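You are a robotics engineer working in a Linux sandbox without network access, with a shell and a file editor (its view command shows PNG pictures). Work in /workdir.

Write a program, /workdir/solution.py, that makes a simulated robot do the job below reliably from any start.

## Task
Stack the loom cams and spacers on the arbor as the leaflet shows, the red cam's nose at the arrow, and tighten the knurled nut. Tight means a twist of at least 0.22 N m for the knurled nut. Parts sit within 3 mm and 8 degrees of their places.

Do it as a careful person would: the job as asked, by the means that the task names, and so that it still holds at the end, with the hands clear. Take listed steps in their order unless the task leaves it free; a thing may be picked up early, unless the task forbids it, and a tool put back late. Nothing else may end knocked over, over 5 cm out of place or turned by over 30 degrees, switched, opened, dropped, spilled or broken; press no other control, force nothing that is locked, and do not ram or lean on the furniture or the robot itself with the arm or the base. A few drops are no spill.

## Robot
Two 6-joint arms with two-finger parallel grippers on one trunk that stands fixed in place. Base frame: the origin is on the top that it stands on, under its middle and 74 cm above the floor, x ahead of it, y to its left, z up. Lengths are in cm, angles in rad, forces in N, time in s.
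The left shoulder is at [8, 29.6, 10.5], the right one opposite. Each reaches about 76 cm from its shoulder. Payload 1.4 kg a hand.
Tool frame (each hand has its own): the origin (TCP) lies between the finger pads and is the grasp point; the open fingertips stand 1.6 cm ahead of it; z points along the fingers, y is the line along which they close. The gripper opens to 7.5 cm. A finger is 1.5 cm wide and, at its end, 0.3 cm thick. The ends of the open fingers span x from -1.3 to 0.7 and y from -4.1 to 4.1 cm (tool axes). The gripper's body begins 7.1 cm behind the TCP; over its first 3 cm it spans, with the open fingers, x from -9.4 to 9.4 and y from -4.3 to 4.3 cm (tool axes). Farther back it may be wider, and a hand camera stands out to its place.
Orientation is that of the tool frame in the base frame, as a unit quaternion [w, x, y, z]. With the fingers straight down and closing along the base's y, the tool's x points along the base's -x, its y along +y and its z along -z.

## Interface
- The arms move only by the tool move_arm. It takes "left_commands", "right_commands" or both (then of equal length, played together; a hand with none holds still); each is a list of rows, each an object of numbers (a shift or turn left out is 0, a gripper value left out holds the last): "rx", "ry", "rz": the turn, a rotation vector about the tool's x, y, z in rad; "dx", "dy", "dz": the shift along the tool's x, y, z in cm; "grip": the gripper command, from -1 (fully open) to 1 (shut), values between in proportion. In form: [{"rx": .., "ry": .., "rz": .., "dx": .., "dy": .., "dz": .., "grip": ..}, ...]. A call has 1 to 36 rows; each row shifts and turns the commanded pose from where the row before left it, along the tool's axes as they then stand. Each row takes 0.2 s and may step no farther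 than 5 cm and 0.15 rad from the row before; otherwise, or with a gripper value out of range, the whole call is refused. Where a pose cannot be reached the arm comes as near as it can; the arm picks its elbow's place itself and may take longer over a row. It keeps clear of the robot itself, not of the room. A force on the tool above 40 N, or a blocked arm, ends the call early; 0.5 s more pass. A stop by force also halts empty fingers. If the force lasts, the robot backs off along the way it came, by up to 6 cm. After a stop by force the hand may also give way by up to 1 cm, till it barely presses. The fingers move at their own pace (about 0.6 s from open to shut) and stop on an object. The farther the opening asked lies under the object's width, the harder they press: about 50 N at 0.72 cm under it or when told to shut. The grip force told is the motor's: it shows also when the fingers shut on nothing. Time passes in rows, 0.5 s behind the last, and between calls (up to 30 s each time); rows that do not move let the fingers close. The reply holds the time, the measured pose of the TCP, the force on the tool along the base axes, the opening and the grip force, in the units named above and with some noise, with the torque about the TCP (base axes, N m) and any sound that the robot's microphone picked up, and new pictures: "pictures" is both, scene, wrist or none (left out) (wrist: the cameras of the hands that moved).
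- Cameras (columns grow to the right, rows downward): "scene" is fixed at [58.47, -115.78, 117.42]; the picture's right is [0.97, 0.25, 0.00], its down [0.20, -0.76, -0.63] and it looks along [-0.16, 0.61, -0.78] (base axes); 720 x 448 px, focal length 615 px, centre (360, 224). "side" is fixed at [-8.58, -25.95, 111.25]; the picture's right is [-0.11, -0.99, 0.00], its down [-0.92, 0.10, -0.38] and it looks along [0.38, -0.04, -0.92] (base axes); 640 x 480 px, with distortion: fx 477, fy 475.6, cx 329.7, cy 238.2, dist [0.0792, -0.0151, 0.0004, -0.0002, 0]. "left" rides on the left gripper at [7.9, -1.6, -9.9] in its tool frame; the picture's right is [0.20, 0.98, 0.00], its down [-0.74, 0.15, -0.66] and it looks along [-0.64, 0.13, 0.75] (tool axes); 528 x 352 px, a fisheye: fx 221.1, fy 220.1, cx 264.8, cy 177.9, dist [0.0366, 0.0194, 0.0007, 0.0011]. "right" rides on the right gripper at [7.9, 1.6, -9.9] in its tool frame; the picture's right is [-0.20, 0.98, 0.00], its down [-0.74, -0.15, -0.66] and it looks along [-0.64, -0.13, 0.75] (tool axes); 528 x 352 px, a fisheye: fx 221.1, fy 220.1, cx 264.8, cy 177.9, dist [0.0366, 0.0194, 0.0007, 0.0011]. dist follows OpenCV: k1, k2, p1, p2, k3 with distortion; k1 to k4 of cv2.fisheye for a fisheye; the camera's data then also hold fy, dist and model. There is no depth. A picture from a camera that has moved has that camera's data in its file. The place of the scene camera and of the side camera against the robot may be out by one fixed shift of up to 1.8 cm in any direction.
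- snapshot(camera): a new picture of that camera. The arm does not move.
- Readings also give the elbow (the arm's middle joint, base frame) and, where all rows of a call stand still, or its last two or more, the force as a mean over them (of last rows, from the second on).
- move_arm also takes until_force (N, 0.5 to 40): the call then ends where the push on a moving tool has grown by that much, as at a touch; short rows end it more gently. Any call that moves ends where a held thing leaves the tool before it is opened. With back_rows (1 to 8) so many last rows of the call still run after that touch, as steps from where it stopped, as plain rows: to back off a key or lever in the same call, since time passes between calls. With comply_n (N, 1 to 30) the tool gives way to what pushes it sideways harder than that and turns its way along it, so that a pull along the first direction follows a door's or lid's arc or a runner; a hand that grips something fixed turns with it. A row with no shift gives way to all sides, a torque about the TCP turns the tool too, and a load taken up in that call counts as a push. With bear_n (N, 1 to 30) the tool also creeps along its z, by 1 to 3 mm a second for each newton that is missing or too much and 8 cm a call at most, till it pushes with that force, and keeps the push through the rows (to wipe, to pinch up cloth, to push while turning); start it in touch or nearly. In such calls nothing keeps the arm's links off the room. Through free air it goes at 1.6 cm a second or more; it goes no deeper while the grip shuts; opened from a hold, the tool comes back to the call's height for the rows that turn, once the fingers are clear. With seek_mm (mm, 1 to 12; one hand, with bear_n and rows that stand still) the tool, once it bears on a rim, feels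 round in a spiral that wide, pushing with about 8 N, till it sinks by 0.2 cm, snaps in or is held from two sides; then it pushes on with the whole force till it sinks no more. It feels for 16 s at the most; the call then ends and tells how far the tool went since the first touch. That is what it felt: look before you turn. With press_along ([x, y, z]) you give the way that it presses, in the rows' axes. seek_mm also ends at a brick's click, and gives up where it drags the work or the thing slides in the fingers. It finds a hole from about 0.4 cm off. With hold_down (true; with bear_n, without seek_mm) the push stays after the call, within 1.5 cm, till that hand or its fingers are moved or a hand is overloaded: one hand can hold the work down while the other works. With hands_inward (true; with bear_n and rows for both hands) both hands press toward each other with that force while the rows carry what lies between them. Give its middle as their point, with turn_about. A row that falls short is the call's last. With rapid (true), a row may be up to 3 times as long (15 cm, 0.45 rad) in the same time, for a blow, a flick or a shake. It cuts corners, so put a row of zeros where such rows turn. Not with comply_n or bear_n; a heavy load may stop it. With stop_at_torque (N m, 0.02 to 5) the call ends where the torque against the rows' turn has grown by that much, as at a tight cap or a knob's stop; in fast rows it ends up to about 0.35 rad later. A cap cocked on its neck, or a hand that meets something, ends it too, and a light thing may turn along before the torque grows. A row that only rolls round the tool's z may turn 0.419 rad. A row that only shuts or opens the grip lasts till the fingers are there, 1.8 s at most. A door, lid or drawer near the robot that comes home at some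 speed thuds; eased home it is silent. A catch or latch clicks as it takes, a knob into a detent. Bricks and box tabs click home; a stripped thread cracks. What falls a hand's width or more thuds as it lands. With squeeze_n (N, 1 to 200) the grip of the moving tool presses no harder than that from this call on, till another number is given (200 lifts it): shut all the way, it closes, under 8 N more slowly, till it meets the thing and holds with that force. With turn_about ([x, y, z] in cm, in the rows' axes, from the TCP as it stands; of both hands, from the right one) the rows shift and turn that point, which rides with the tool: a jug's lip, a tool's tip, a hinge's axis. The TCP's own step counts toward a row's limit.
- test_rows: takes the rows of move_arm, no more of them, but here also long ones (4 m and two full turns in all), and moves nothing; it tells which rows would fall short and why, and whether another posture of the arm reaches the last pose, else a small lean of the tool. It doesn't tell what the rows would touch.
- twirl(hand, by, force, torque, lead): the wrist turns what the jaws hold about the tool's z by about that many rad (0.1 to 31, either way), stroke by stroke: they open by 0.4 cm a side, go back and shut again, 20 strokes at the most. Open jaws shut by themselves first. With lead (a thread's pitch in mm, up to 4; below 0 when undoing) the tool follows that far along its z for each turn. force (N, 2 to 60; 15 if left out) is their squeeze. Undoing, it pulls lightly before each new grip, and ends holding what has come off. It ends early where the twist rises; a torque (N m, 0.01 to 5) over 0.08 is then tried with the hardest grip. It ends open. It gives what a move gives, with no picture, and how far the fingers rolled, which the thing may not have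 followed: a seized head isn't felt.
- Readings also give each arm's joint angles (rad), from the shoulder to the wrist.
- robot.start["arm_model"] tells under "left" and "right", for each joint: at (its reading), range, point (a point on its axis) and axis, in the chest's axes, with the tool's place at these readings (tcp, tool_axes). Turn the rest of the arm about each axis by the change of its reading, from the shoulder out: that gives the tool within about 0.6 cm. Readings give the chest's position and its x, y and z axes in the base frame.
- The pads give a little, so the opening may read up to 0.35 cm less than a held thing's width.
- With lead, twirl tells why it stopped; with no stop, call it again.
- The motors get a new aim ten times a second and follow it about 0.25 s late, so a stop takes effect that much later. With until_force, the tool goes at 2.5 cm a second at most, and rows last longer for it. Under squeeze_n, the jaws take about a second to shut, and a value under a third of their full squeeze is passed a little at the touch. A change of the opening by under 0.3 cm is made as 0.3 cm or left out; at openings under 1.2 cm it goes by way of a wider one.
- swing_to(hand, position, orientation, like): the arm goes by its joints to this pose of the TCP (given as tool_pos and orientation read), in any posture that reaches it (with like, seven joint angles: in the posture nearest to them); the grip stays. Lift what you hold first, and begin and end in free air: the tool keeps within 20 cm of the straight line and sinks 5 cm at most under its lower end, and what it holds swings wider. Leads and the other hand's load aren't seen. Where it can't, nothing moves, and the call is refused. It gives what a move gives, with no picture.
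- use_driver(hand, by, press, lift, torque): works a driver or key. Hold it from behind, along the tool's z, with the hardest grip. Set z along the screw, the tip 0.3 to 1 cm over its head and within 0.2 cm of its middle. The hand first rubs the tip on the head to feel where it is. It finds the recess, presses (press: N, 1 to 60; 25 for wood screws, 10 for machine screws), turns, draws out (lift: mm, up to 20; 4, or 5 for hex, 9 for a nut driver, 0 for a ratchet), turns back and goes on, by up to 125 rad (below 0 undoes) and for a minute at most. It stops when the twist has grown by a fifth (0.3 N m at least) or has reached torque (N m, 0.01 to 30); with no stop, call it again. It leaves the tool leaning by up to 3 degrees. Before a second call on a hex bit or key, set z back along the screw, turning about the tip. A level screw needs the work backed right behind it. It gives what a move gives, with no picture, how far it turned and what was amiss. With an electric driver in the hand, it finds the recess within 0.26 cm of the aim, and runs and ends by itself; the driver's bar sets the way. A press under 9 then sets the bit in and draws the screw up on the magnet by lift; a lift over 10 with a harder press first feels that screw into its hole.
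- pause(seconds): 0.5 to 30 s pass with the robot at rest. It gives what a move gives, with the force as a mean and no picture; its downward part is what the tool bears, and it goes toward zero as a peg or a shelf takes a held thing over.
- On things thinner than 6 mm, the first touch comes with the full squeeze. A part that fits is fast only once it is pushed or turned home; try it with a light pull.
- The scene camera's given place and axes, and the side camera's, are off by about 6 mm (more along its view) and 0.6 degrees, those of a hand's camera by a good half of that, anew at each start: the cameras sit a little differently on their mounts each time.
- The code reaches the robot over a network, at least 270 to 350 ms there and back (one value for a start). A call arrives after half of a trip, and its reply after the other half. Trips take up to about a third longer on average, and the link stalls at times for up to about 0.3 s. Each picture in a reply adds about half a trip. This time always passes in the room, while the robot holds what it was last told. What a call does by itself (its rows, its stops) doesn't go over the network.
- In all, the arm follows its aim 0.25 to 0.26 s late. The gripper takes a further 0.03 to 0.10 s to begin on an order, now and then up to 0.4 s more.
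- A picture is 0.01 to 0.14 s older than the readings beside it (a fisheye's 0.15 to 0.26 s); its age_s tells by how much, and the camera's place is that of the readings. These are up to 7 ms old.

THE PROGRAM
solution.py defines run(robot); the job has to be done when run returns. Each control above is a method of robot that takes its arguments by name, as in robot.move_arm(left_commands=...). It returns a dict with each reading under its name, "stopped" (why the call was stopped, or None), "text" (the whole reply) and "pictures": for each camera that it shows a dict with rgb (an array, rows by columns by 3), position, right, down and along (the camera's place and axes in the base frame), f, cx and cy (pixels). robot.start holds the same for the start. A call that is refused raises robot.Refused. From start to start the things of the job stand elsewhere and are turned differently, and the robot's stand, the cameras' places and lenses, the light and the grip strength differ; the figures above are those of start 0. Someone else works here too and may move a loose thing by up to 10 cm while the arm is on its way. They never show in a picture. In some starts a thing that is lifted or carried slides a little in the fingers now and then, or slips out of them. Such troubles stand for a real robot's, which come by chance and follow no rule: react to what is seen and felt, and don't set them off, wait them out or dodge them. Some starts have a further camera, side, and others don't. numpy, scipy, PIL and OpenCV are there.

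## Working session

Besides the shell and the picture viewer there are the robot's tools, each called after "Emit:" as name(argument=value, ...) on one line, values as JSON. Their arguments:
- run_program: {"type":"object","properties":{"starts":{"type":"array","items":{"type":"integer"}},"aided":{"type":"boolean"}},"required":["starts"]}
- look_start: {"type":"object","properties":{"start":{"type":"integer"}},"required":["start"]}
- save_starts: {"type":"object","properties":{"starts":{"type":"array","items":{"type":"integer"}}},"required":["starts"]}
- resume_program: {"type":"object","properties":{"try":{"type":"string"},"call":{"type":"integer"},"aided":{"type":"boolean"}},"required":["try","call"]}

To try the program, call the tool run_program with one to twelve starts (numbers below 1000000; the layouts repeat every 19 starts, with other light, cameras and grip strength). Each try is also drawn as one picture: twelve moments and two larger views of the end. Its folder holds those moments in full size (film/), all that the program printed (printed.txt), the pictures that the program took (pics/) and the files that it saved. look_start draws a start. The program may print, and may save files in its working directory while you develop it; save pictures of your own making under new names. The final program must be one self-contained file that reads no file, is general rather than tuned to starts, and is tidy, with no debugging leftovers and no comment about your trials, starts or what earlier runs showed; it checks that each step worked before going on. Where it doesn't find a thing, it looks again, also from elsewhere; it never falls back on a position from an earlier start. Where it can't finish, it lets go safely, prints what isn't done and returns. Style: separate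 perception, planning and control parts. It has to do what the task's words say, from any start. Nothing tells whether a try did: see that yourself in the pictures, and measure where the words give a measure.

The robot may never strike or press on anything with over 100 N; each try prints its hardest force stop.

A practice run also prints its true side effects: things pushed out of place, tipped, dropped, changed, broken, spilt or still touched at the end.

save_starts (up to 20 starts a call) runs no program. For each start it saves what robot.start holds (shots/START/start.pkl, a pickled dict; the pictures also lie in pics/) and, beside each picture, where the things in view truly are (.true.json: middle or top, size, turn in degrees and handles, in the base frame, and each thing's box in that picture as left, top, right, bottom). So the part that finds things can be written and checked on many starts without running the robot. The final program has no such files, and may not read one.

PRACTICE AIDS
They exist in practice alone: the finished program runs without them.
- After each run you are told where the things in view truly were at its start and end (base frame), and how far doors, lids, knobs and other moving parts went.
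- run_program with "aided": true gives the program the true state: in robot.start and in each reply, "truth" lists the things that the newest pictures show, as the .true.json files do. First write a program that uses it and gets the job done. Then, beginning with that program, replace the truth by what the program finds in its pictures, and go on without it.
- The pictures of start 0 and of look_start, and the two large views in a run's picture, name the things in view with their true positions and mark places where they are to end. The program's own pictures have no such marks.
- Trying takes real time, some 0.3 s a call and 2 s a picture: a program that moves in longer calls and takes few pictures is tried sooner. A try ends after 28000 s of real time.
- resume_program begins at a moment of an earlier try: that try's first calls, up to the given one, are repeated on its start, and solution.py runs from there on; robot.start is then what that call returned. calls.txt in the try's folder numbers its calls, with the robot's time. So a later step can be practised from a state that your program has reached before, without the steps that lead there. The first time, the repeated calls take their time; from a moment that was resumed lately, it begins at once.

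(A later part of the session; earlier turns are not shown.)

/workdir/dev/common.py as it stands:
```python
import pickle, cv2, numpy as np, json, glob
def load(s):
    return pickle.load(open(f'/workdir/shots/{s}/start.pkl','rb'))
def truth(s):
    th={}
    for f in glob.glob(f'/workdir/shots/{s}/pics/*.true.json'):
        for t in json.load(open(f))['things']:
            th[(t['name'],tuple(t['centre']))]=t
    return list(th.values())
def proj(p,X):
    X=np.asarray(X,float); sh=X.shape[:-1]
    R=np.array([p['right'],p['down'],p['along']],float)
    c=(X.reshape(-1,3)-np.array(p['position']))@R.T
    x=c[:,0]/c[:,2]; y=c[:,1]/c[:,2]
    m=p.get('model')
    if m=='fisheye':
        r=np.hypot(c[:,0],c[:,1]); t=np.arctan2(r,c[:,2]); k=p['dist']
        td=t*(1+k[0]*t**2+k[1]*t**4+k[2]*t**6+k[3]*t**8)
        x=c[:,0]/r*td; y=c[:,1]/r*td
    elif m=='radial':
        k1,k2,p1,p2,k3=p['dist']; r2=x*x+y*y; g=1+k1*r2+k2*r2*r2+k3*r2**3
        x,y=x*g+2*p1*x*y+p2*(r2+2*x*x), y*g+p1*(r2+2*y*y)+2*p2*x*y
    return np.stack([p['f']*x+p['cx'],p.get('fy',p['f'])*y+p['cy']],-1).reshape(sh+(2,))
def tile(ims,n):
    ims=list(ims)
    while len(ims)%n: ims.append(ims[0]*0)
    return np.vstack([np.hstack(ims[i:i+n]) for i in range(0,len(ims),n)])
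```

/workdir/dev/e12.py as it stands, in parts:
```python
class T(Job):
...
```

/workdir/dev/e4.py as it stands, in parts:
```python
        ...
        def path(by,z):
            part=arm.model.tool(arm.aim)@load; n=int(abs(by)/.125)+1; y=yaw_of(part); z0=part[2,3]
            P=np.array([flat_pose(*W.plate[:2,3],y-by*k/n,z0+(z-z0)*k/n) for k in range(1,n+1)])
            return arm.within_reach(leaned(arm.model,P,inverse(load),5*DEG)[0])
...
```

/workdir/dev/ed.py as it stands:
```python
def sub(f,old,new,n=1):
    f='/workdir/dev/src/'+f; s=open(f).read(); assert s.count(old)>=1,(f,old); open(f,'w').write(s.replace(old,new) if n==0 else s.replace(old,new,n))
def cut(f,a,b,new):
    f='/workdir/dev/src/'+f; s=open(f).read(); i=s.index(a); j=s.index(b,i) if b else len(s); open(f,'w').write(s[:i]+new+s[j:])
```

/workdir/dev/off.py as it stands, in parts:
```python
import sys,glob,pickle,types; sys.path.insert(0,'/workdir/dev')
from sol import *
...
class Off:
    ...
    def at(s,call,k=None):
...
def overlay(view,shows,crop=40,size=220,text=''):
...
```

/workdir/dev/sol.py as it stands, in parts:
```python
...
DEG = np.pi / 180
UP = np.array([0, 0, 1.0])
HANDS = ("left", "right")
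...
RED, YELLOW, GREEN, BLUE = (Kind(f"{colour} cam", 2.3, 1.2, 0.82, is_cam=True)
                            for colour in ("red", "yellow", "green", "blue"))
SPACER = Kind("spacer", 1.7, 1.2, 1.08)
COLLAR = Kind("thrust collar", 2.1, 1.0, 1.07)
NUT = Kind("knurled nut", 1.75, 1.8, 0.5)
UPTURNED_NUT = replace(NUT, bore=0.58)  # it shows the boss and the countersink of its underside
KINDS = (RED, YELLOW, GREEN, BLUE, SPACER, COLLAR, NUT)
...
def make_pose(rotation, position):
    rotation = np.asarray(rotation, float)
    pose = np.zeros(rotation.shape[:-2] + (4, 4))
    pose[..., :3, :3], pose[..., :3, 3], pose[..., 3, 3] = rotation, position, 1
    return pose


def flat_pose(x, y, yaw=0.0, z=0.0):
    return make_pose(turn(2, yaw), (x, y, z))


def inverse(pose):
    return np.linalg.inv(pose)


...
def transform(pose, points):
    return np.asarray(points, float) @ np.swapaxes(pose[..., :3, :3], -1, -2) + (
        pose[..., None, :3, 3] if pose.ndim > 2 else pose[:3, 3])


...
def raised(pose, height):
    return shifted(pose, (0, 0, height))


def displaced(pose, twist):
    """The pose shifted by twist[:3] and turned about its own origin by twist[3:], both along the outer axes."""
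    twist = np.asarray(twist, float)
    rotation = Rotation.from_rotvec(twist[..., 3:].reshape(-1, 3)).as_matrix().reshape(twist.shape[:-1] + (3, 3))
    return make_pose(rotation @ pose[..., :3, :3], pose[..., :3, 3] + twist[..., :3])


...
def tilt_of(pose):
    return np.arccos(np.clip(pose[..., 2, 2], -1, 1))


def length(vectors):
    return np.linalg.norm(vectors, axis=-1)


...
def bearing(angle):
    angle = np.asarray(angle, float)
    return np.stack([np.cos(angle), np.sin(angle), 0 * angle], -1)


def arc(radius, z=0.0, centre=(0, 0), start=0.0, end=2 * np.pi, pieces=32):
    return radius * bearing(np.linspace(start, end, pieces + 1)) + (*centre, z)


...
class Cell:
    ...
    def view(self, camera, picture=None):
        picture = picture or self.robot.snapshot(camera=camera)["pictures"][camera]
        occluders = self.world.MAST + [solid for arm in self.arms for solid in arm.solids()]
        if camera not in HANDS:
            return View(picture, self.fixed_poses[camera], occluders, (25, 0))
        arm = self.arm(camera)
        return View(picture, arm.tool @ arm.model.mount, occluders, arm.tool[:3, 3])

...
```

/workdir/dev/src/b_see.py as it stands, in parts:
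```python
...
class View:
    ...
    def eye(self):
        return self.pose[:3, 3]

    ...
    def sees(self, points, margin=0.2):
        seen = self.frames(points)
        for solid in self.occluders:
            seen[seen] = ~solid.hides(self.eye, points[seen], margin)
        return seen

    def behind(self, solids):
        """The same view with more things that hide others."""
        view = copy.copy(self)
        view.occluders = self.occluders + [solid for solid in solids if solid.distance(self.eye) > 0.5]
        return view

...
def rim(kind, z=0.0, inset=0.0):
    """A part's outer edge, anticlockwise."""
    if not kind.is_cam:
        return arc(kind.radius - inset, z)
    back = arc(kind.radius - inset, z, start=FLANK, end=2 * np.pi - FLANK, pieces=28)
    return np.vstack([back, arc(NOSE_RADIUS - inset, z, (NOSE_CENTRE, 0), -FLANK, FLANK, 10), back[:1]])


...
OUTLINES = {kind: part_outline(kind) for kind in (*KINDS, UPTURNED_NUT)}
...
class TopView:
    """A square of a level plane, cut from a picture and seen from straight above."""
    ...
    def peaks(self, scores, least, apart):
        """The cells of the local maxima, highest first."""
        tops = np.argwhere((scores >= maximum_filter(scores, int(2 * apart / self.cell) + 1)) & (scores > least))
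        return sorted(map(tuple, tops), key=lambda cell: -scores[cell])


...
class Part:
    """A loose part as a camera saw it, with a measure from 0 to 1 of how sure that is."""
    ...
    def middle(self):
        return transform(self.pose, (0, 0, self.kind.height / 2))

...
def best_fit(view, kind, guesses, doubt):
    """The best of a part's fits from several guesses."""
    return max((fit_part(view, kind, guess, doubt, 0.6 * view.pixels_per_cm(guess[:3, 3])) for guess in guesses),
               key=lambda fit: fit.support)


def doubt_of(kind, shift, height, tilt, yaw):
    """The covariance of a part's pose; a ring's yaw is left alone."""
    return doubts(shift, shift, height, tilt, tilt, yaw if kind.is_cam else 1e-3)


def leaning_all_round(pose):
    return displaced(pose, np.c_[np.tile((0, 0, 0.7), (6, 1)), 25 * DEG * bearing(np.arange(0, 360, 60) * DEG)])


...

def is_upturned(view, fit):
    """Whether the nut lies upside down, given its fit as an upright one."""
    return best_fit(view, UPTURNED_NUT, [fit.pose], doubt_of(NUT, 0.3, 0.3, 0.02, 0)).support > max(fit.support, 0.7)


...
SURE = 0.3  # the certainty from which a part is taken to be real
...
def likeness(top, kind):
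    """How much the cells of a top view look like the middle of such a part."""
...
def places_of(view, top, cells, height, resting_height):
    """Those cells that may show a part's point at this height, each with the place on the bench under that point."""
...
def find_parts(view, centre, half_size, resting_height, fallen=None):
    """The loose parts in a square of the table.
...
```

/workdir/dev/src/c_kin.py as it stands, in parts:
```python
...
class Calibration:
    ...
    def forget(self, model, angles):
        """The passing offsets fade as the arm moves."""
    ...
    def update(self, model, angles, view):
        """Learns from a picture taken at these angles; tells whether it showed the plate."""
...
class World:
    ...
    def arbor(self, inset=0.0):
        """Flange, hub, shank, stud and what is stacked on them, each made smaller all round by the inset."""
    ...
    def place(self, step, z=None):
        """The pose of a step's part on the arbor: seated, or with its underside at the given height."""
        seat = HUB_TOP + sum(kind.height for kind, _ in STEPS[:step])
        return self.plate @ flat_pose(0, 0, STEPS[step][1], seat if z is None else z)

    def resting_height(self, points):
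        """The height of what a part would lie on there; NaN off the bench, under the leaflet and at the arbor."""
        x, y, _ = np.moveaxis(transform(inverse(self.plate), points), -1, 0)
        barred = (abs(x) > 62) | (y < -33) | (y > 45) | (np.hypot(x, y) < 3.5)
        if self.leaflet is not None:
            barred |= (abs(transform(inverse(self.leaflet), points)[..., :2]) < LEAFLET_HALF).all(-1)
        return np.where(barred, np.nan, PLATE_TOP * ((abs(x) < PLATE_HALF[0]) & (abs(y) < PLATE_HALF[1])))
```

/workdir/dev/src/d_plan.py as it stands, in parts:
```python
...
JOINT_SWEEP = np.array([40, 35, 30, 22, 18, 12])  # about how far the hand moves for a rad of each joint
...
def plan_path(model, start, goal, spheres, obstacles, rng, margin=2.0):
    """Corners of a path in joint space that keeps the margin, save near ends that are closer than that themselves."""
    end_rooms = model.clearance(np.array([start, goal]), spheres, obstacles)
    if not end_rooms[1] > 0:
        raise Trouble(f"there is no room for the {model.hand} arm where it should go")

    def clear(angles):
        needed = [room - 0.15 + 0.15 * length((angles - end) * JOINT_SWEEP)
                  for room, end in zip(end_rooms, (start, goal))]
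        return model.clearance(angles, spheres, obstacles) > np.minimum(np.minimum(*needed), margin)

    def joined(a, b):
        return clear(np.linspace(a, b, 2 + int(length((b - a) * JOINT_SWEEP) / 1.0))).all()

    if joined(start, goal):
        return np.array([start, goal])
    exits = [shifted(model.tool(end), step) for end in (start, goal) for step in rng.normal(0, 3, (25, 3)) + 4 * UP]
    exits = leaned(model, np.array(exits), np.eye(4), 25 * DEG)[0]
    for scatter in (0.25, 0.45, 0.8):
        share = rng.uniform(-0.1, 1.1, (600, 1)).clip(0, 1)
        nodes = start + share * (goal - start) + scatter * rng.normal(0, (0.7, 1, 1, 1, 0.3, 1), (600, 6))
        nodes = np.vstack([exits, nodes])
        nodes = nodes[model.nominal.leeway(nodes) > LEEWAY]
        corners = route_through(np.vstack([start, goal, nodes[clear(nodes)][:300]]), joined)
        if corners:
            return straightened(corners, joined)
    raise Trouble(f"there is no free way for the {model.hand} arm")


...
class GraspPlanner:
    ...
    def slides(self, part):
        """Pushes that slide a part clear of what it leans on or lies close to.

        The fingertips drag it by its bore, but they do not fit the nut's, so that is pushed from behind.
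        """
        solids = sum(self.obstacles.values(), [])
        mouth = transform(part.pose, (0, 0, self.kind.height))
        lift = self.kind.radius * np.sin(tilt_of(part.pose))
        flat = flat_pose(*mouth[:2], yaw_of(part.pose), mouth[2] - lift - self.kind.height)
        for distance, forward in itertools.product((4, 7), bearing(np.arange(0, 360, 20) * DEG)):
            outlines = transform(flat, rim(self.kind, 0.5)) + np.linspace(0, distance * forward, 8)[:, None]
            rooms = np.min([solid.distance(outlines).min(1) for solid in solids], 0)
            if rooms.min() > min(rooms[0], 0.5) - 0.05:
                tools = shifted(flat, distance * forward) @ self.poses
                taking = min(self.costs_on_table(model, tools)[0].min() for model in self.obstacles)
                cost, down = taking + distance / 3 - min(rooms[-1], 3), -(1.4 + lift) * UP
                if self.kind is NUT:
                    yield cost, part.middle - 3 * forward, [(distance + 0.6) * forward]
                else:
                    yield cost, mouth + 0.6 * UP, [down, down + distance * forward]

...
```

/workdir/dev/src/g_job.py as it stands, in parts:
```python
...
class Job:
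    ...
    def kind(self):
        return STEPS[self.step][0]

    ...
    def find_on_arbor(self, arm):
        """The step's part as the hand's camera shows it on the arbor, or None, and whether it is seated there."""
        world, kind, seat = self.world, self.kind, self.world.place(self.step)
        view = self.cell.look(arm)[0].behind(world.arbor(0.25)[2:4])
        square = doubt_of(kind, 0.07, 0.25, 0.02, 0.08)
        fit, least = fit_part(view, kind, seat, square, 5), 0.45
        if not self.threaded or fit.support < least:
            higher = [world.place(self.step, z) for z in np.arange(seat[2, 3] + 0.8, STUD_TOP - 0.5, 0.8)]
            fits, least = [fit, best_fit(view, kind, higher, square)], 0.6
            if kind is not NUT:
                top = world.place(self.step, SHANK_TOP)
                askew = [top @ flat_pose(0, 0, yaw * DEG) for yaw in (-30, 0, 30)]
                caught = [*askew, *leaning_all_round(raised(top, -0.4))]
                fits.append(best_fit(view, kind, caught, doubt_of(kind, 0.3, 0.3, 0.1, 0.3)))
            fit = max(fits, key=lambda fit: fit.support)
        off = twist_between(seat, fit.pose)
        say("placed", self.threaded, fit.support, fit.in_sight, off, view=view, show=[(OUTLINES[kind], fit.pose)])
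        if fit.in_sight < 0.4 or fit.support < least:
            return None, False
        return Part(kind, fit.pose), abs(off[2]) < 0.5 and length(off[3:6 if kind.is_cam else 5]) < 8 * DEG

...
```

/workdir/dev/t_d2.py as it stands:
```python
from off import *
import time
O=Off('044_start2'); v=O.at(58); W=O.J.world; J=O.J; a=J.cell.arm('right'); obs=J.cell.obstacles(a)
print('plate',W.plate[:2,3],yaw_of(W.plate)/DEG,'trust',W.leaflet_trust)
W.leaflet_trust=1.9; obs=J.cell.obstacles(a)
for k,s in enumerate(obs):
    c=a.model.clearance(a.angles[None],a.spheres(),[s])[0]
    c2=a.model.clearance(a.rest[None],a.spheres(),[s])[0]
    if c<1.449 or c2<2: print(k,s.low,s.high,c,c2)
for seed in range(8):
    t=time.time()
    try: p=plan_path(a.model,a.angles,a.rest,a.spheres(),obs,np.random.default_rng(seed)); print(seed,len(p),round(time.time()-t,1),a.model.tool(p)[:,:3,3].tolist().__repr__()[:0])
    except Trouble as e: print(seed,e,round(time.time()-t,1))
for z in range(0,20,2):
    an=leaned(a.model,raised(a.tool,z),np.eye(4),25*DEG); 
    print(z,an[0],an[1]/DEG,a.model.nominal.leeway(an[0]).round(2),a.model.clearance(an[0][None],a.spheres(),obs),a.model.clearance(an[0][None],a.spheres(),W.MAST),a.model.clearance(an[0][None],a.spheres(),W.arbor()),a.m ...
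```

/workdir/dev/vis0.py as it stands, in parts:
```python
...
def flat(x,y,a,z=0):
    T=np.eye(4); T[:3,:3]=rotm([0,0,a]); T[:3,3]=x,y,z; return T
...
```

```bash
cd /workdir && export OMP_NUM_THREADS=1 OPENBLAS_NUM_THREADS=1 && cp -r dev/src dev/src_044 && cat > /tmp/ed1.py <<'EOF'
import sys; sys.path.insert(0,'/workdir/dev')
from ed import *
cut('b_see.py','def leaning_all_round(pose):','def is_upturned(view, fit):','''def leanings(kind, place, eye):
    """Poses of a part that leans with its rim on the table, its bore seen where it would be if it lay flat there."""
    ray = transform(place, (0, 0, kind.height)) - eye
    for lean, axis in itertools.product((22 * DEG, 40 * DEG), bearing(np.arange(0, 360, 45) * DEG)):
        z = place[2, 3] + kind.radius * np.sin(lean) + kind.height * np.cos(lean)
        mouth = make_pose(place[:3, :3], eye + ray * (z - eye[2]) / ray[2])
        yield displaced(mouth, (0, 0, 0, *lean * axis)) @ flat_pose(0, 0, 0, -kind.height)


def fit_askew(view, kind, fit, place, resting_height):
    """The given fit of a part that lies flat at this place, or a better one of it leaning on something.

    A lean with the raised side on the plate is likely; any other has to be plain to see.
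    """
    def merit(other):
        underside = transform(other.pose, rim(kind, inset=-0.3))
        low, high = resting_height(underside[underside[:, 2].argsort()[[0, -1]]])
        return other.support - (0 if high > low else 0.15)

    at_edge = np.ptp(resting_height(transform(place, rim(kind, inset=-1)))) != 0
    if fit.support >= 0.75 and not at_edge:
        return fit
    doubt = doubt_of(kind, 0.4, 0.3, 0.15, 0.3)
    other = max((best_fit(view, kind, [guess], doubt) for guess in leanings(kind, place, view.eye)), key=merit)
    return other if other.support >= 0.75 and merit(other) >= fit.support else fit


''')
sub('b_see.py','''    return best_fit(view, UPTURNED_NUT, [fit.pose], doubt_of(NUT, 0.3, 0.3, 0.02, 0)).support > max(fit.support, 0.7)''','''    return best_fit(view, UPTURNED_NUT, [fit.pose], doubt_of(NUT, 0.3, 0.3, 0.02, 0)).support > max(fit.support, 0.76)''')
sub('g_job.py','''                caught = [*askew, *leaning_all_round(raised(top, -0.4))]
''','''                leans = 25 * DEG * bearing(np.arange(0, 360, 60) * DEG)
                caught = [*askew, *displaced(raised(top, 0.3), np.c_[0 * leans, leans])]
''')
sub('d_plan.py','''                cost, down = taking + distance / 3 - min(rooms[-1], 3), -(1.4 + lift) * UP''','''                cost, down = taking + distance / 3 - 3 * np.minimum(rooms, 3).mean(), -(1.4 + lift) * UP''')
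sub('d_plan.py','''    def clear(angles):
        needed = [room - 0.15 + 0.15 * length((angles - end) * JOINT_SWEEP)
                  for room, end in zip(end_rooms, (start, goal))]''','''    def clear(angles):
        needed = [room - 0.15 + 0.15 * np.maximum(length((angles - end) * JOINT_SWEEP) - grace, 0)
                  for room, end in zip(end_rooms, (start, goal))]''')
sub('d_plan.py','''    if joined(start, goal):
        return np.array([start, goal])''','''    grace = 0  # how far from an end the path may stay as close to things as it is there
    if joined(start, goal):
        return np.array([start, goal])''')
sub('d_plan.py','''    for scatter in (0.25, 0.45, 0.8):''','''    for scatter, grace in ((0.25, 0), (0.45, 0), (0.8, 0), (0.3, 8), (0.6, 16)):''')
EOF
python /tmp/ed1.py && python dev/build.py && python dev/t_d2.py | head -11
cat > dev/t_nut4.py <<'EOF'
from off import *
import pickle,time
D=pickle.load(open('/tmp/nutviews.pkl','rb')); from collections import Counter; C=Counter()
for run,i,v,W,t,seen in D:
    tilt=t.get('tilt',0); c=np.array(t['centre'],float); ray=v.eye-c; slant=np.arccos(ray[2]/length(ray))/DEG
    if slant>20: continue
    t0=time.time(); P=[p for p in find_parts(v,c,8,W.resting_height,NUT) if p.kind.name==NUT.name and length(p.middle[:2]-c[:2])<3]
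    p=P[0] if P else None
    az=None if p is None else np.arctan2(*(W.plate[:3,:3].T@p.pose[:3,2])[1::-1])/DEG
    ok=p is not None and abs(tilt_of(p.pose)/DEG-tilt)<10 and p.kind is NUT and p.certainty>SURE
    C[(tilt>0)+(tilt>60),ok]+=1
    if not ok: print(run,i,'true',tilt,'slant %.0f'%slant,None if p is None else f'{tilt_of(p.pose)/DEG:.0f} az {az:.0f} cert {p.certainty:.2f} up {p.kind is UPTURNED_NUT}',round(time.time()-t0,1))
print(C)
EOF
python dev/t_nut4.py
```

```text
plate [18.05  9.11] -89.59193352497182 trust 0.0
22 [ 9.95 12.34  1.4 ] [14.11 16.5   2.4 ] 1.3030444308351623 5.0
0 4 5.2 
1 3 6.2 
2 3 4.2 
3 4 4.2 
4 4 4.1 
5 4 4.3 
6 6 4.5 
7 4 4.4 
0 [ 1.61  0.32  1.59  0.95  0.2  -2.02] 3.125 0.04 [1.18] [1.43] [1.43] [1.43]
043_start3 103 true 90 slant 20 None 0.1
043_start3 157 true 0 slant 13 13 az 37 cert 0.63 up False 0.4
043_start3 264 true 35 slant 7 None 0.7
043_start9 52 true 90 slant 17 90 az 138 cert 0.29 up False 0.1
043_start9 141 true 90 slant 5 90 az 148 cert 0.29 up False 0.1
043_start13 61 true 0 slant 18 41 az 140 cert 0.72 up False 0.3
044_start5 315 true 26 slant 9 0 az -26 cert 0.59 up False 0.4
044_start5 322 true 26 slant 7 0 az -104 cert 0.35 up False 0.4
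044_start9 289 true 90 slant 14 90 az 148 cert 0.29 up False 0.5
044_start13 293 true 0 slant 9 30 az 146 cert 0.66 up False 0.4
044_start13 345 true 36 slant 7 0 az 140 cert 0.42 up False 0.5
044_start13 440 true 0 slant 10 16 az 169 cert 0.57 up False 0.7
Counter({(1, np.True_): 71, (2, np.True_): 26, (0, np.True_): 8, (2, False): 4, (0, np.False_): 4, (1, False): 4})
```

```bash
cd /workdir && export OMP_NUM_THREADS=1 OPENBLAS_NUM_THREADS=1 && cat > dev/t_nut5.py <<'EOF'
from off import *
import pickle,time,os
D=pickle.load(open('/tmp/nutviews.pkl','rb'))
# add flat nuts from logged runs
X=[]
for run in sorted(os.path.basename(p) for p in glob.glob('/workdir/runs/040_*')+glob.glob('/workdir/runs/034_*')):
    try: O=Off(run)
    except Exception as e: continue
    for l in O.lines:
        if ' plan knurled' in l and ' False' in l:
            call=int(l.split()[0]); c=np.array(l.split('[')[1].split(']')[0].split(),float); tl=float(l.split(']')[1].split()[0])
            if tl<3: c[2]=.9; v=O.at(call).behind(O.J.world.arbor()[2:]); X.append((run,call,v,copy.deepcopy(O.J.world),dict(centre=c,tilt=0),True))
D=[d for d in D if d[4].get('tilt',0)<60 and (d[2].eye-d[4]['centre'])[2]>np.cos(20*DEG)*length(d[2].eye-d[4]['centre'])]+X
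pickle.dump(D,open('/tmp/nutviews2.pkl','wb')); print(len(D),len(X))
EOF
python dev/t_nut5.py; cat > dev/t_nut6.py <<'EOF'
from off import *
import pickle,time,os
D=pickle.load(open('/tmp/nutviews2.pkl','rb')); ims=[]
for run,i,v,W,t,seen in D:
    tilt=t.get('tilt',0)
    if tilt not in (0,26) and (run,i)!=('044_start13',345): continue
    c=np.array(t['centre'],float); top=TopView(v,c,6,1.2,0.2); sc=likeness(top,NUT)
    pl=[(cell,p) for cell,p in places_of(v,top,top.peaks(sc,0.15,1.5),1.8,W.resting_height) if length(p[:2,3]-c[:2])<3]
    if not pl: continue
    place=pl[0][1]; flat=best_fit(v,NUT,[place],doubt_of(NUT,.6,.45,.02,.3)); ray=v.eye-c
    fits=[best_fit(v,NUT,[g],doubt_of(NUT,.4,.3,.15,.3)) for g in leanings(NUT,place,v.eye)]
    lo=[f for f in fits if tilt_of(f.pose)<12*DEG]; hi=max([f for f in fits if tilt_of(f.pose)>=12*DEG],key=lambda f:f.support)
    print(f'{run} {i} true {tilt} slant {np.arccos(ray[2]/length(ray))/DEG:.0f} flat {flat.support:.2f} z {flat.pose[2,3]:.2f} lo {max([f.support for f in lo],default=0):.2f} hi {hi.support:.2f} tilt {tilt_of(hi.pose)/DEG:.0f}  lead {hi.support-flat.support:.2f}  lead2 {hi.support-max([f.support for f in lo+[flat]]):.2f}')
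    if hi.support-flat.support>0.1 or tilt: ims.append(overlay(v,[(OUTLINES[NUT],hi.pose)],crop=36,size=190,text=f'{run[9:]} {i} {tilt} {tilt_of(hi.pose)/DEG:.0f} {flat.support:.2f} {hi.support:.2f}'))
cv2.imwrite('/workdir/v/a.png',tile(ims[:40],10))
EOF
python dev/t_nut6.py
```

```text
126 39
043_start3 26 true 0 slant 15 flat 0.94 z 0.17 lo 0.98 hi 1.00 tilt 20  lead 0.06  lead2 0.02
043_start3 70 true 0 slant 9 flat 0.88 z 0.28 lo 0.90 hi 0.85 tilt 33  lead -0.04  lead2 -0.06
043_start3 155 true 0 slant 15 flat 0.65 z 0.07 lo 0.77 hi 0.79 tilt 13  lead 0.13  lead2 0.02
043_start3 157 true 0 slant 13 flat 0.65 z -0.04 lo 0.79 hi 0.83 tilt 13  lead 0.17  lead2 0.04
043_start5 30 true 0 slant 11 flat 0.81 z -0.24 lo 0.87 hi 0.87 tilt 13  lead 0.06  lead2 0.00
043_start9 26 true 0 slant 6 flat 0.69 z -0.51 lo 0.00 hi 0.81 tilt 20  lead 0.12  lead2 0.12
043_start13 61 true 0 slant 18 flat 0.62 z -0.13 lo 0.71 hi 0.83 tilt 41  lead 0.21  lead2 0.12
043_start13 63 true 0 slant 6 flat 0.73 z -0.09 lo 0.77 hi 0.83 tilt 20  lead 0.10  lead2 0.06
044_start5 229 true 0 slant 7 flat 0.83 z -0.05 lo 0.87 hi 0.92 tilt 16  lead 0.10  lead2 0.06
044_start5 255 true 26 slant 16 flat 0.52 z -0.13 lo 0.00 hi 0.87 tilt 27  lead 0.35  lead2 0.35
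044_start5 265 true 26 slant 6 flat 0.62 z -0.11 lo 0.00 hi 0.85 tilt 24  lead 0.23  lead2 0.23
044_start5 272 true 26 slant 12 flat 0.63 z 0.20 lo 0.69 hi 0.87 tilt 24  lead 0.23  lead2 0.17
044_start5 278 true 26 slant 11 flat 0.54 z -0.00 lo 0.00 hi 0.94 tilt 25  lead 0.40  lead2 0.40
044_start5 285 true 26 slant 6 flat 0.62 z -0.10 lo 0.00 hi 0.92 tilt 24  lead 0.31  lead2 0.31
044_start5 296 true 26 slant 7 flat 0.62 z -0.13 lo 0.00 hi 0.77 tilt 24  lead 0.15  lead2 0.15
044_start5 315 true 26 slant 9 flat 0.71 z 0.13 lo 0.00 hi 0.83 tilt 25  lead 0.12  lead2 0.12
044_start5 322 true 26 slant 7 flat 0.65 z -0.19 lo 0.00 hi 0.79 tilt 23  lead 0.13  lead2 0.13
044_start9 266 true 0 slant 12 flat 0.77 z -0.34 lo 0.83 hi 0.83 tilt 22  lead 0.06  lead2 0.00
044_start13 293 true 0 slant 9 flat 0.63 z -0.27 lo 0.73 hi 0.83 tilt 30  lead 0.19  lead2 0.10
044_start13 345 true 36 slant 7 flat 0.56 z 0.17 lo 0.63 hi 0.81 tilt 22  lead 0.25  lead2 0.17
044_start13 440 true 0 slant 10 flat 0.62 z -0.18 lo 0.71 hi 0.77 tilt 16  lead 0.15  lead2 0.06
034_start13 353 true 0 slant 9 flat 0.71 z -0.33 lo 0.77 hi 0.85 tilt 30  lead 0.13  lead2 0.08
034_start14 377 true 0 slant 7 flat 0.63 z -0.26 lo 0.71 hi 0.81 tilt 18  lead 0.17  lead2 0.10
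034_start14 401 true 0 slant 6 flat 0.81 z -0.01 lo 0.85 hi 0.87 tilt 18  lead 0.06  lead2 0.02
034_start16 354 true 0 slant 7 flat 0.75 z -0.14 lo 0.85 hi 0.83 tilt 20  lead 0.08  lead2 -0.02
034_start16 379 true 0 slant 6 flat 0.77 z -0.13 lo 0.81 hi 0.85 tilt 19  lead 0.08  lead2 0.04
034_start3004 342 true 0 slant 4 flat 0.71 z -0.32 lo 0.79 hi 0.79 tilt 18  lead 0.08  lead2 0.00
034_start3004 364 true 0 slant 7 flat 0.65 z -0.25 lo 0.71 hi 0.83 tilt 27  lead 0.17  lead2 0.12
034_start3005 318 true 0 slant 9 flat 0.85 z 0.35 lo 0.85 hi 0.87 tilt 21  lead 0.02  lead2 0.02
034_start3005 335 true 0 slant 8 flat 0.71 z 0.67 lo 0.81 hi 0.83 tilt 21  lead 0.12  lead2 0.02
034_start3005 359 true 0 slant 10 flat 0.83 z 0.44 lo 0.88 hi 0.88 tilt 13  lead 0.06  lead2 0.00
034_start3008 320 true 0 slant 9 flat 0.65 z -0.05 lo 0.73 hi 0.79 tilt 21  lead 0.13  lead2 0.06
034_start3015 344 true 0 slant 4 flat 0.87 z 0.09 lo 0.88 hi 0.98 tilt 17  lead 0.12  lead2 0.10
034_start3015 365 true 0 slant 9 flat 0.83 z -0.34 lo 0.87 hi 0.88 tilt 23  lead 0.06  lead2 0.02
034_start36 387 true 0 slant 10 flat 0.62 z -0.51 lo 0.65 hi 0.79 tilt 26  lead 0.17  lead2 0.13
034_start36 413 true 0 slant 7 flat 0.77 z -0.10 lo 0.83 hi 0.83 tilt 21  lead 0.06  lead2 0.00
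034_start36 448 true 0 slant 16 flat 0.86 z -0.12 lo 0.84 hi 0.84 tilt 38  lead -0.02  lead2 -0.02
040_start95000 402 true 0 slant 51 flat 0.96 z -0.10 lo 0.96 hi 0.50 tilt 40  lead -0.46  lead2 -0.46
040_start95000 426 true 0 slant 7 flat 0.73 z -0.12 lo 0.75 hi 0.81 tilt 23  lead 0.08  lead2 0.06
040_start95001 377 true 0 slant 11 flat 0.79 z -0.77 lo 0.00 hi 0.83 tilt 31  lead 0.04  lead2 0.04
040_start95001 400 true 0 slant 6 flat 0.69 z 0.00 lo 0.79 hi 0.83 tilt 13  lead 0.13  lead2 0.04
040_start95003 336 true 0 slant 7 flat 0.81 z 0.09 lo 0.88 hi 0.87 tilt 18  lead 0.06  lead2 -0.02
040_start95003 364 true 0 slant 9 flat 0.83 z -0.18 lo 0.88 hi 0.87 tilt 23  lead 0.04  lead2 -0.02
040_start95006 364 true 0 slant 9 flat 0.67 z 0.03 lo 0.79 hi 0.85 tilt 24  lead 0.17  lead2 0.06
040_start95007 330 true 0 slant 6 flat 0.71 z 0.18 lo 0.79 hi 0.85 tilt 23  lead 0.13  lead2 0.06
040_start95007 353 true 0 slant 7 flat 0.69 z 0.03 lo 0.79 hi 0.81 tilt 20  lead 0.12  lead2 0.02
040_start95008 336 true 0 slant 6 flat 0.62 z -0.32 lo 0.67 hi 0.79 tilt 19  lead 0.17  lead2 0.12
040_start95008 360 true 0 slant 6 flat 0.79 z 0.06 lo 0.83 hi 0.85 tilt 24  lead 0.06  lead2 0.02
040_start95013 307 true 0 slant 4 flat 0.69 z -0.27 lo 0.75 hi 0.77 tilt 15  lead 0.08  lead2 0.02
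040_start95013 333 true 0 slant 6 flat 0.73 z -0.21 lo 0.81 hi 0.81 tilt 18  lead 0.08  lead2 0.00
040_start95019 359 true 0 slant 45 flat 1.00 z -0.15 lo 1.00 hi 0.48 tilt 41  lead -0.52  lead2 -0.52
040_start95019 385 true 0 slant 4 flat 0.67 z 0.03 lo 0.81 hi 0.81 tilt 22  lead 0.13  lead2 0.00
040_start95022 344 true 0 slant 10 flat 0.85 z -0.43 lo 0.71 hi 0.94 tilt 15  lead 0.10  lead2 0.10
040_start95022 368 true 0 slant 11 flat 0.83 z -0.03 lo 0.85 hi 0.87 tilt 22  lead 0.04  lead2 0.02
040_start95025 343 true 0 slant 6 flat 0.81 z 0.15 lo 0.87 hi 0.88 tilt 15  lead 0.08  lead2 0.02
040_start95032 323 true 0 slant 8 flat 0.69 z -0.18 lo 0.73 hi 0.83 tilt 27  lead 0.13  lead2 0.10
040_start95032 348 true 0 slant 9 flat 0.62 z 0.07 lo 0.71 hi 0.79 tilt 27  lead 0.17  lead2 0.08
040_start95051 349 true 0 slant 7 flat 0.63 z -0.42 lo 0.71 hi 0.81 tilt 22  lead 0.17  lead2 0.10
040_start95051 373 true 0 slant 10 flat 0.81 z -0.22 lo 0.83 hi 0.87 tilt 16  lead 0.06  lead2 0.04
040_start95051 412 true 0 slant 4 flat 0.73 z -0.15 lo 0.77 hi 0.85 tilt 23  lead 0.12  lead2 0.08
```

View /workdir/v/a.png

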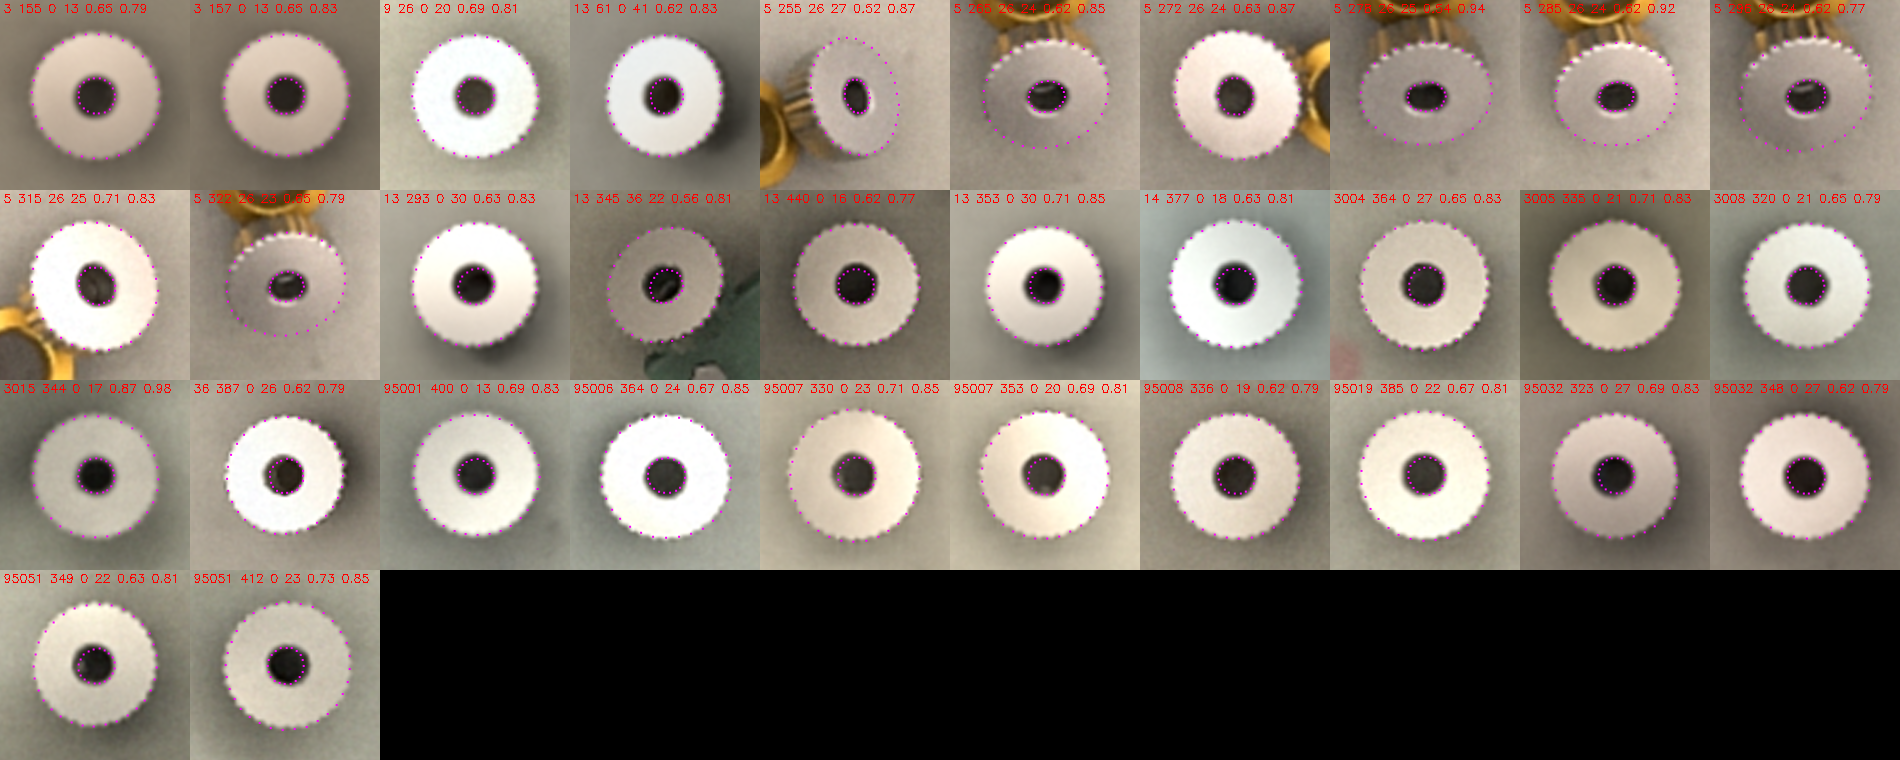

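```bash
cd /workdir && export OMP_NUM_THREADS=1 OPENBLAS_NUM_THREADS=1 && cat > /tmp/ed2.py <<'EOF'
import sys; sys.path.insert(0,'/workdir/dev')
from ed import *
cut('b_see.py','def fit_askew(','def is_upturned(view, fit):','''def fit_askew(view, kind, flat_fit, place, resting_height):
    """The given fit of a part that lies flat at this place, or a better one of it leaning on something.

    A lean with the raised side on the plate is likely; any other has to be plain to see.
    """
    def merit(fit):
        if not Part(kind, fit.pose).askew:
            return fit.support
        underside = transform(fit.pose, rim(kind, inset=-0.3))
        low, high = resting_height(underside[underside[:, 2].argsort()[[0, -1]]])
        return (fit.support >= 0.75) * fit.support - (0 if high > low else 0.15)

    at_edge = np.ptp(resting_height(transform(place, rim(kind, inset=-1)))) != 0
    if flat_fit.support >= 0.75 and not at_edge:
        return flat_fit
    doubt = doubt_of(kind, 0.4, 0.3, 0.15, 0.3)
    return max([best_fit(view, kind, [guess], doubt) for guess in leanings(kind, place, view.eye)] + [flat_fit], key=merit)


''')
EOF
python /tmp/ed2.py && python dev/build.py && sed -i 's#/tmp/nutviews.pkl#/tmp/nutviews2.pkl#' dev/t_nut4.py && python dev/t_nut4.py; cat dev/t_edge2.py | head -30
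```

```text
043_start3 264 true 35 slant 7 None 0.7
044_start5 315 true 26 slant 9 0 az -26 cert 0.59 up False 0.4
044_start5 322 true 26 slant 7 0 az -104 cert 0.35 up False 0.4
044_start13 345 true 36 slant 7 22 az 114 cert 0.61 up False 0.4
034_start14 377 true 0 slant 7 18 az -17 cert 0.65 up False 0.5
034_start3004 364 true 0 slant 7 27 az -47 cert 0.70 up False 0.4
034_start36 387 true 0 slant 10 26 az 50 cert 0.64 up False 0.6
040_start95008 336 true 0 slant 6 19 az 140 cert 0.63 up False 0.5
040_start95051 349 true 0 slant 7 22 az 157 cert 0.62 up False 0.5
Counter({(1, np.True_): 71, (0, np.True_): 44, (0, np.False_): 5, (1, False): 4})
from t_edge import *
real=sol.best_fit; seen=[]
def spy(view,kind,guesses,doubt):
    f=real(view,kind,guesses,doubt); seen.append((kind,len(guesses),f)); return f
sol.best_fit=spy
for run,a,b,t,kind in (('043_start3',175,182,(-1.1,7,1.6),NUT),('043_start3',205,210,(-9.7,.7,1.2),COLLAR),('043_start3',228,234,(-10.6,-1,1.2),SPACER),('043_start3',278,335,(5,6.5,1.6),RED),('043_start13',145,151,(-9.4,3.7,1.5),SPACER),('043_start13',168,200,(9.4,-1.9,1.4),RED),('043_start13',205,300,(-4.4,6.6,1.4),YELLOW)):
    for i,O,v,tt in close_views(run,a,b,t,24,22):
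        W=O.J.world; seen.clear(); P=[p for p in find_parts(v.behind(W.arbor()[2:]),tt,9,W.resting_height,kind) if p.kind.name==kind.name and length(p.middle-tt)<3]
        print(run,i,kind.name,[(round(float(p.certainty),2),round(tilt_of(p.pose)/DEG),round(np.arctan2(*(inverse(W.plate)@p.pose)[1::-1,2])/DEG),round(float(p.middle[2]),1)) for p in P],[(n,round(float(f.support),2),round(tilt_of(f.pose)/DEG)) for k,n,f in seen if k is kind and length(f.pose[:3,3]-tt)<3])
```

```bash
cd /workdir && export OMP_NUM_THREADS=1 OPENBLAS_NUM_THREADS=1 && python - <<'EOF'
import sys; sys.path.insert(0,'/workdir/dev')
from ed import *
sub('b_see.py','(0 if high > low else 0.15)','(0 if high > low else 0.2)')
sub('b_see.py','''    return max([best_fit(view, kind, [guess], doubt) for guess in leanings(kind, place, view.eye)] + [flat_fit], key=merit)''','''    fits = [best_fit(view, kind, [guess], doubt) for guess in leanings(kind, place, view.eye)]
    return max([*fits, flat_fit], key=merit)''')
EOF
python dev/build.py && python dev/t_nut4.py; cat > dev/t_edge5.py <<'EOF'
from off import *
import pickle,os
# all fallen-kind looks of 043/044 with truth: compare found tilt with the truth
NAMES={'red cam':RED,'yellow cam':YELLOW,'thrust collar':COLLAR}
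from collections import Counter; C=Counter()
for run in ('043_start3','043_start13','043_start5','043_start9','044_start2','044_start5','044_start9','044_start13'):
    O=Off(run)
    for i,(name,k,r) in enumerate(O.log):
        if name=='snapshot' and k['camera'] in HANDS and isinstance(r.get('truth'),list) and i>25:
            T=[t for t in r['truth'] if (t['name'] in NAMES or 'spacer' in t['name']) and t['centre'][2]<3 and t.get('tilt',0)<60]
            v=O.at(i); W=O.J.world; a=O.arm
            if a.load: continue
            T=[t for t in T if length(v.eye-t['centre'])<20 and (v.eye-t['centre'])[2]>np.cos(15*DEG)*length(v.eye-t['centre'])]
            if not T: continue
            O.J.cell.calibration.forget(a.model,a.angles); O.J.cell.calibration.update(a.model,a.angles,v); v=O.J.cell.view(a.hand,v.lens).behind(W.arbor()[2:])
            for t in T:
                kind=NAMES.get(t['name'],SPACER); c=np.array(t['centre'],float); tilt=t.get('tilt',0)
                if not v.sees(c+arc(2.5,pieces=6)).all(): continue
                P=[p for p in find_parts(v,c,9,W.resting_height,kind) if p.kind is kind and length(p.middle[:2]-c[:2])<4]; p=P[0] if P else None
                ok=p is not None and abs(tilt_of(p.pose)/DEG-tilt)<10 and p.certainty>SURE
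                C[kind.name,tilt>8,bool(ok)]+=1
                if not ok: print(run,i,t['name'],'true',tilt,transform(inverse(W.plate),c),None if p is None else f'{tilt_of(p.pose)/DEG:.0f} cert {p.certainty:.2f}')
print(sorted(C.items()))
EOF
python dev/t_edge5.py
```

```text
043_start3 264 true 35 slant 7 None 0.6
044_start5 272 true 26 slant 12 5 az 57 cert 0.51 up False 0.7
044_start5 296 true 26 slant 7 0 az -104 cert 0.33 up False 0.4
044_start5 315 true 26 slant 9 0 az -26 cert 0.59 up False 0.4
044_start5 322 true 26 slant 7 0 az -104 cert 0.35 up False 0.4
044_start13 345 true 36 slant 7 22 az 114 cert 0.61 up False 0.4
Counter({(1, np.True_): 69, (0, np.True_): 49, (1, False): 6})
043_start3 234 cam spacer true 25 [-12.39   0.62   1.2 ] 9 cert 0.70
043_start13 155 cam spacer true 38 [-9.43  2.18  1.5 ] 0 cert 0.30
044_start5 265 cam spacer true 27 [-4.6  -6.91  1.3 ] 0 cert 0.78
044_start5 322 cam spacer true 27 [-4.57 -6.93  1.3 ] 9 cert 0.75
[(('spacer', False, True), 8), (('spacer', True, False), 4), (('spacer', True, True), 7), (('thrust collar', False, True), 10), (('thrust collar', True, True), 6)]
```

```bash
cd /workdir && export OMP_NUM_THREADS=1 OPENBLAS_NUM_THREADS=1 && python - <<'EOF'
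import sys; sys.path.insert(0,'dev')
from off import *
O=Off('044_start5'); print(sorted({t['name'] for n,k,r in O.log for t in (r.get('truth') or [])}))
EOF
sed -i "s/^NAMES=.*/NAMES={n:k for k in (RED,YELLOW,GREEN,BLUE) for n in (k.name,k.name.replace(' cam',' loom cam'),'loom cam ('+k.name[:-4]+')')}|{'thrust collar':COLLAR}/" dev/t_edge5.py
```

```text
['cam leaflet', 'cam spacer', 'knurled nut', 'loom cam', 'thrust collar']
```

```bash
cd /workdir && export OMP_NUM_THREADS=1 OPENBLAS_NUM_THREADS=1 && cat > dev/t_edge6.py <<'EOF'
from off import *
import pickle,os
D=[]
for run in ('043_start3','043_start13','043_start5','043_start9','044_start2','044_start5','044_start9','044_start13'):
    O=Off(run)
    for i,(name,k,r) in enumerate(O.log):
        if name=='snapshot' and k['camera'] in HANDS and isinstance(r.get('truth'),list) and i>25:
            T=[t for t in r['truth'] if t['name'] in ('cam spacer','loom cam','thrust collar') and t['centre'][2]<3 and t.get('tilt',0)<60]
            v=O.at(i); W=O.J.world; a=O.arm
            if a.load: continue
            T=[t for t in T if length(v.eye-t['centre'])<22 and (v.eye-t['centre'])[2]>np.cos(20*DEG)*length(v.eye-t['centre'])]
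            if not T: continue
            O.J.cell.calibration.forget(a.model,a.angles); O.J.cell.calibration.update(a.model,a.angles,v); v=O.J.cell.view(a.hand,v.lens).behind(W.arbor()[2:])
            for t in T:
                c=np.array(t['centre'],float)
                if not v.sees(c+arc(2.5,pieces=6)).all(): continue
                if t['name']=='loom cam':
                    P=[p for p in find_parts(v,c,9,W.resting_height) if p.kind.is_cam and length(p.middle[:2]-c[:2])<4]
                    if not P: print('nocam',run,i,t); continue
                    kind=P[0].kind
                else: kind=SPACER if 'spacer' in t['name'] else COLLAR
                D.append((run,i,v,copy.deepcopy(W),t,KINDS.index(kind)))
pickle.dump(D,open('/tmp/partviews.pkl','wb')); print(len(D))
EOF
python dev/t_edge6.py; cat > dev/t_edge7.py <<'EOF'
from off import *
import pickle
from collections import Counter; C=Counter(); ims=[]
for run,i,v,W,t,k in pickle.load(open('/tmp/partviews.pkl','rb')):
    kind=KINDS[k]; c=np.array(t['centre'],float); tilt=t.get('tilt',0)
    P=[p for p in find_parts(v,c,9,W.resting_height,kind) if p.kind is kind and length(p.middle[:2]-c[:2])<4]; p=P[0] if P else None
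    ok=p is not None and abs(tilt_of(p.pose)/DEG-tilt)<10 and p.certainty>SURE
    C['cam' if kind.is_cam else kind.name,tilt>8,bool(ok)]+=1
    if not ok:
        print(run,i,kind.name,'true',tilt,transform(inverse(W.plate),c),None if p is None else f'{tilt_of(p.pose)/DEG:.0f} cert {p.certainty:.2f}')
        if p: ims.append(overlay(v,[(OUTLINES[kind],p.pose)],crop=50,size=240,text=f'{run[9:]} {i} {tilt} {tilt_of(p.pose)/DEG:.0f}'))
print(sorted(C.items())); cv2.imwrite('/workdir/v/a.png',tile(ims[:24],8))
EOF
python dev/t_edge7.py
```

```text
159
043_start3 234 spacer true 25 [-12.39   0.62   1.2 ] 9 cert 0.70
043_start13 155 spacer true 38 [-9.43  2.18  1.5 ] 0 cert 0.30
043_start13 157 spacer true 38 [-9.43  2.18  1.5 ] 0 cert 0.22
043_start13 159 spacer true 38 [-9.43  2.18  1.5 ] 90 cert 0.46
044_start5 153 spacer true 36 [-4.51 -6.25  1.5 ] 0 cert 0.25
044_start5 214 yellow cam true 0 [10.78 -3.9   0.6 ] 11 cert 0.81
044_start5 265 spacer true 27 [-4.6  -6.91  1.3 ] 8 cert 0.76
044_start5 322 spacer true 27 [-4.57 -6.93  1.3 ] 10 cert 0.74
044_start13 162 red cam true 19 [-9.09  3.09  1.7 ] 1 cert 0.71
044_start13 181 red cam true 19 [-9.09  3.09  1.7 ] 9 cert 0.71
044_start13 190 red cam true 19 [-9.09  3.09  1.7 ] 1 cert 0.68
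[(('cam', False, False), 1), (('cam', False, True), 59), (('cam', True, False), 3), (('cam', True, True), 28), (('spacer', False, True), 14), (('spacer', True, False), 7), (('spacer', True, True), 22), (('thrust collar', False, True), 17), (('thrust collar', True, True), 8)]
```

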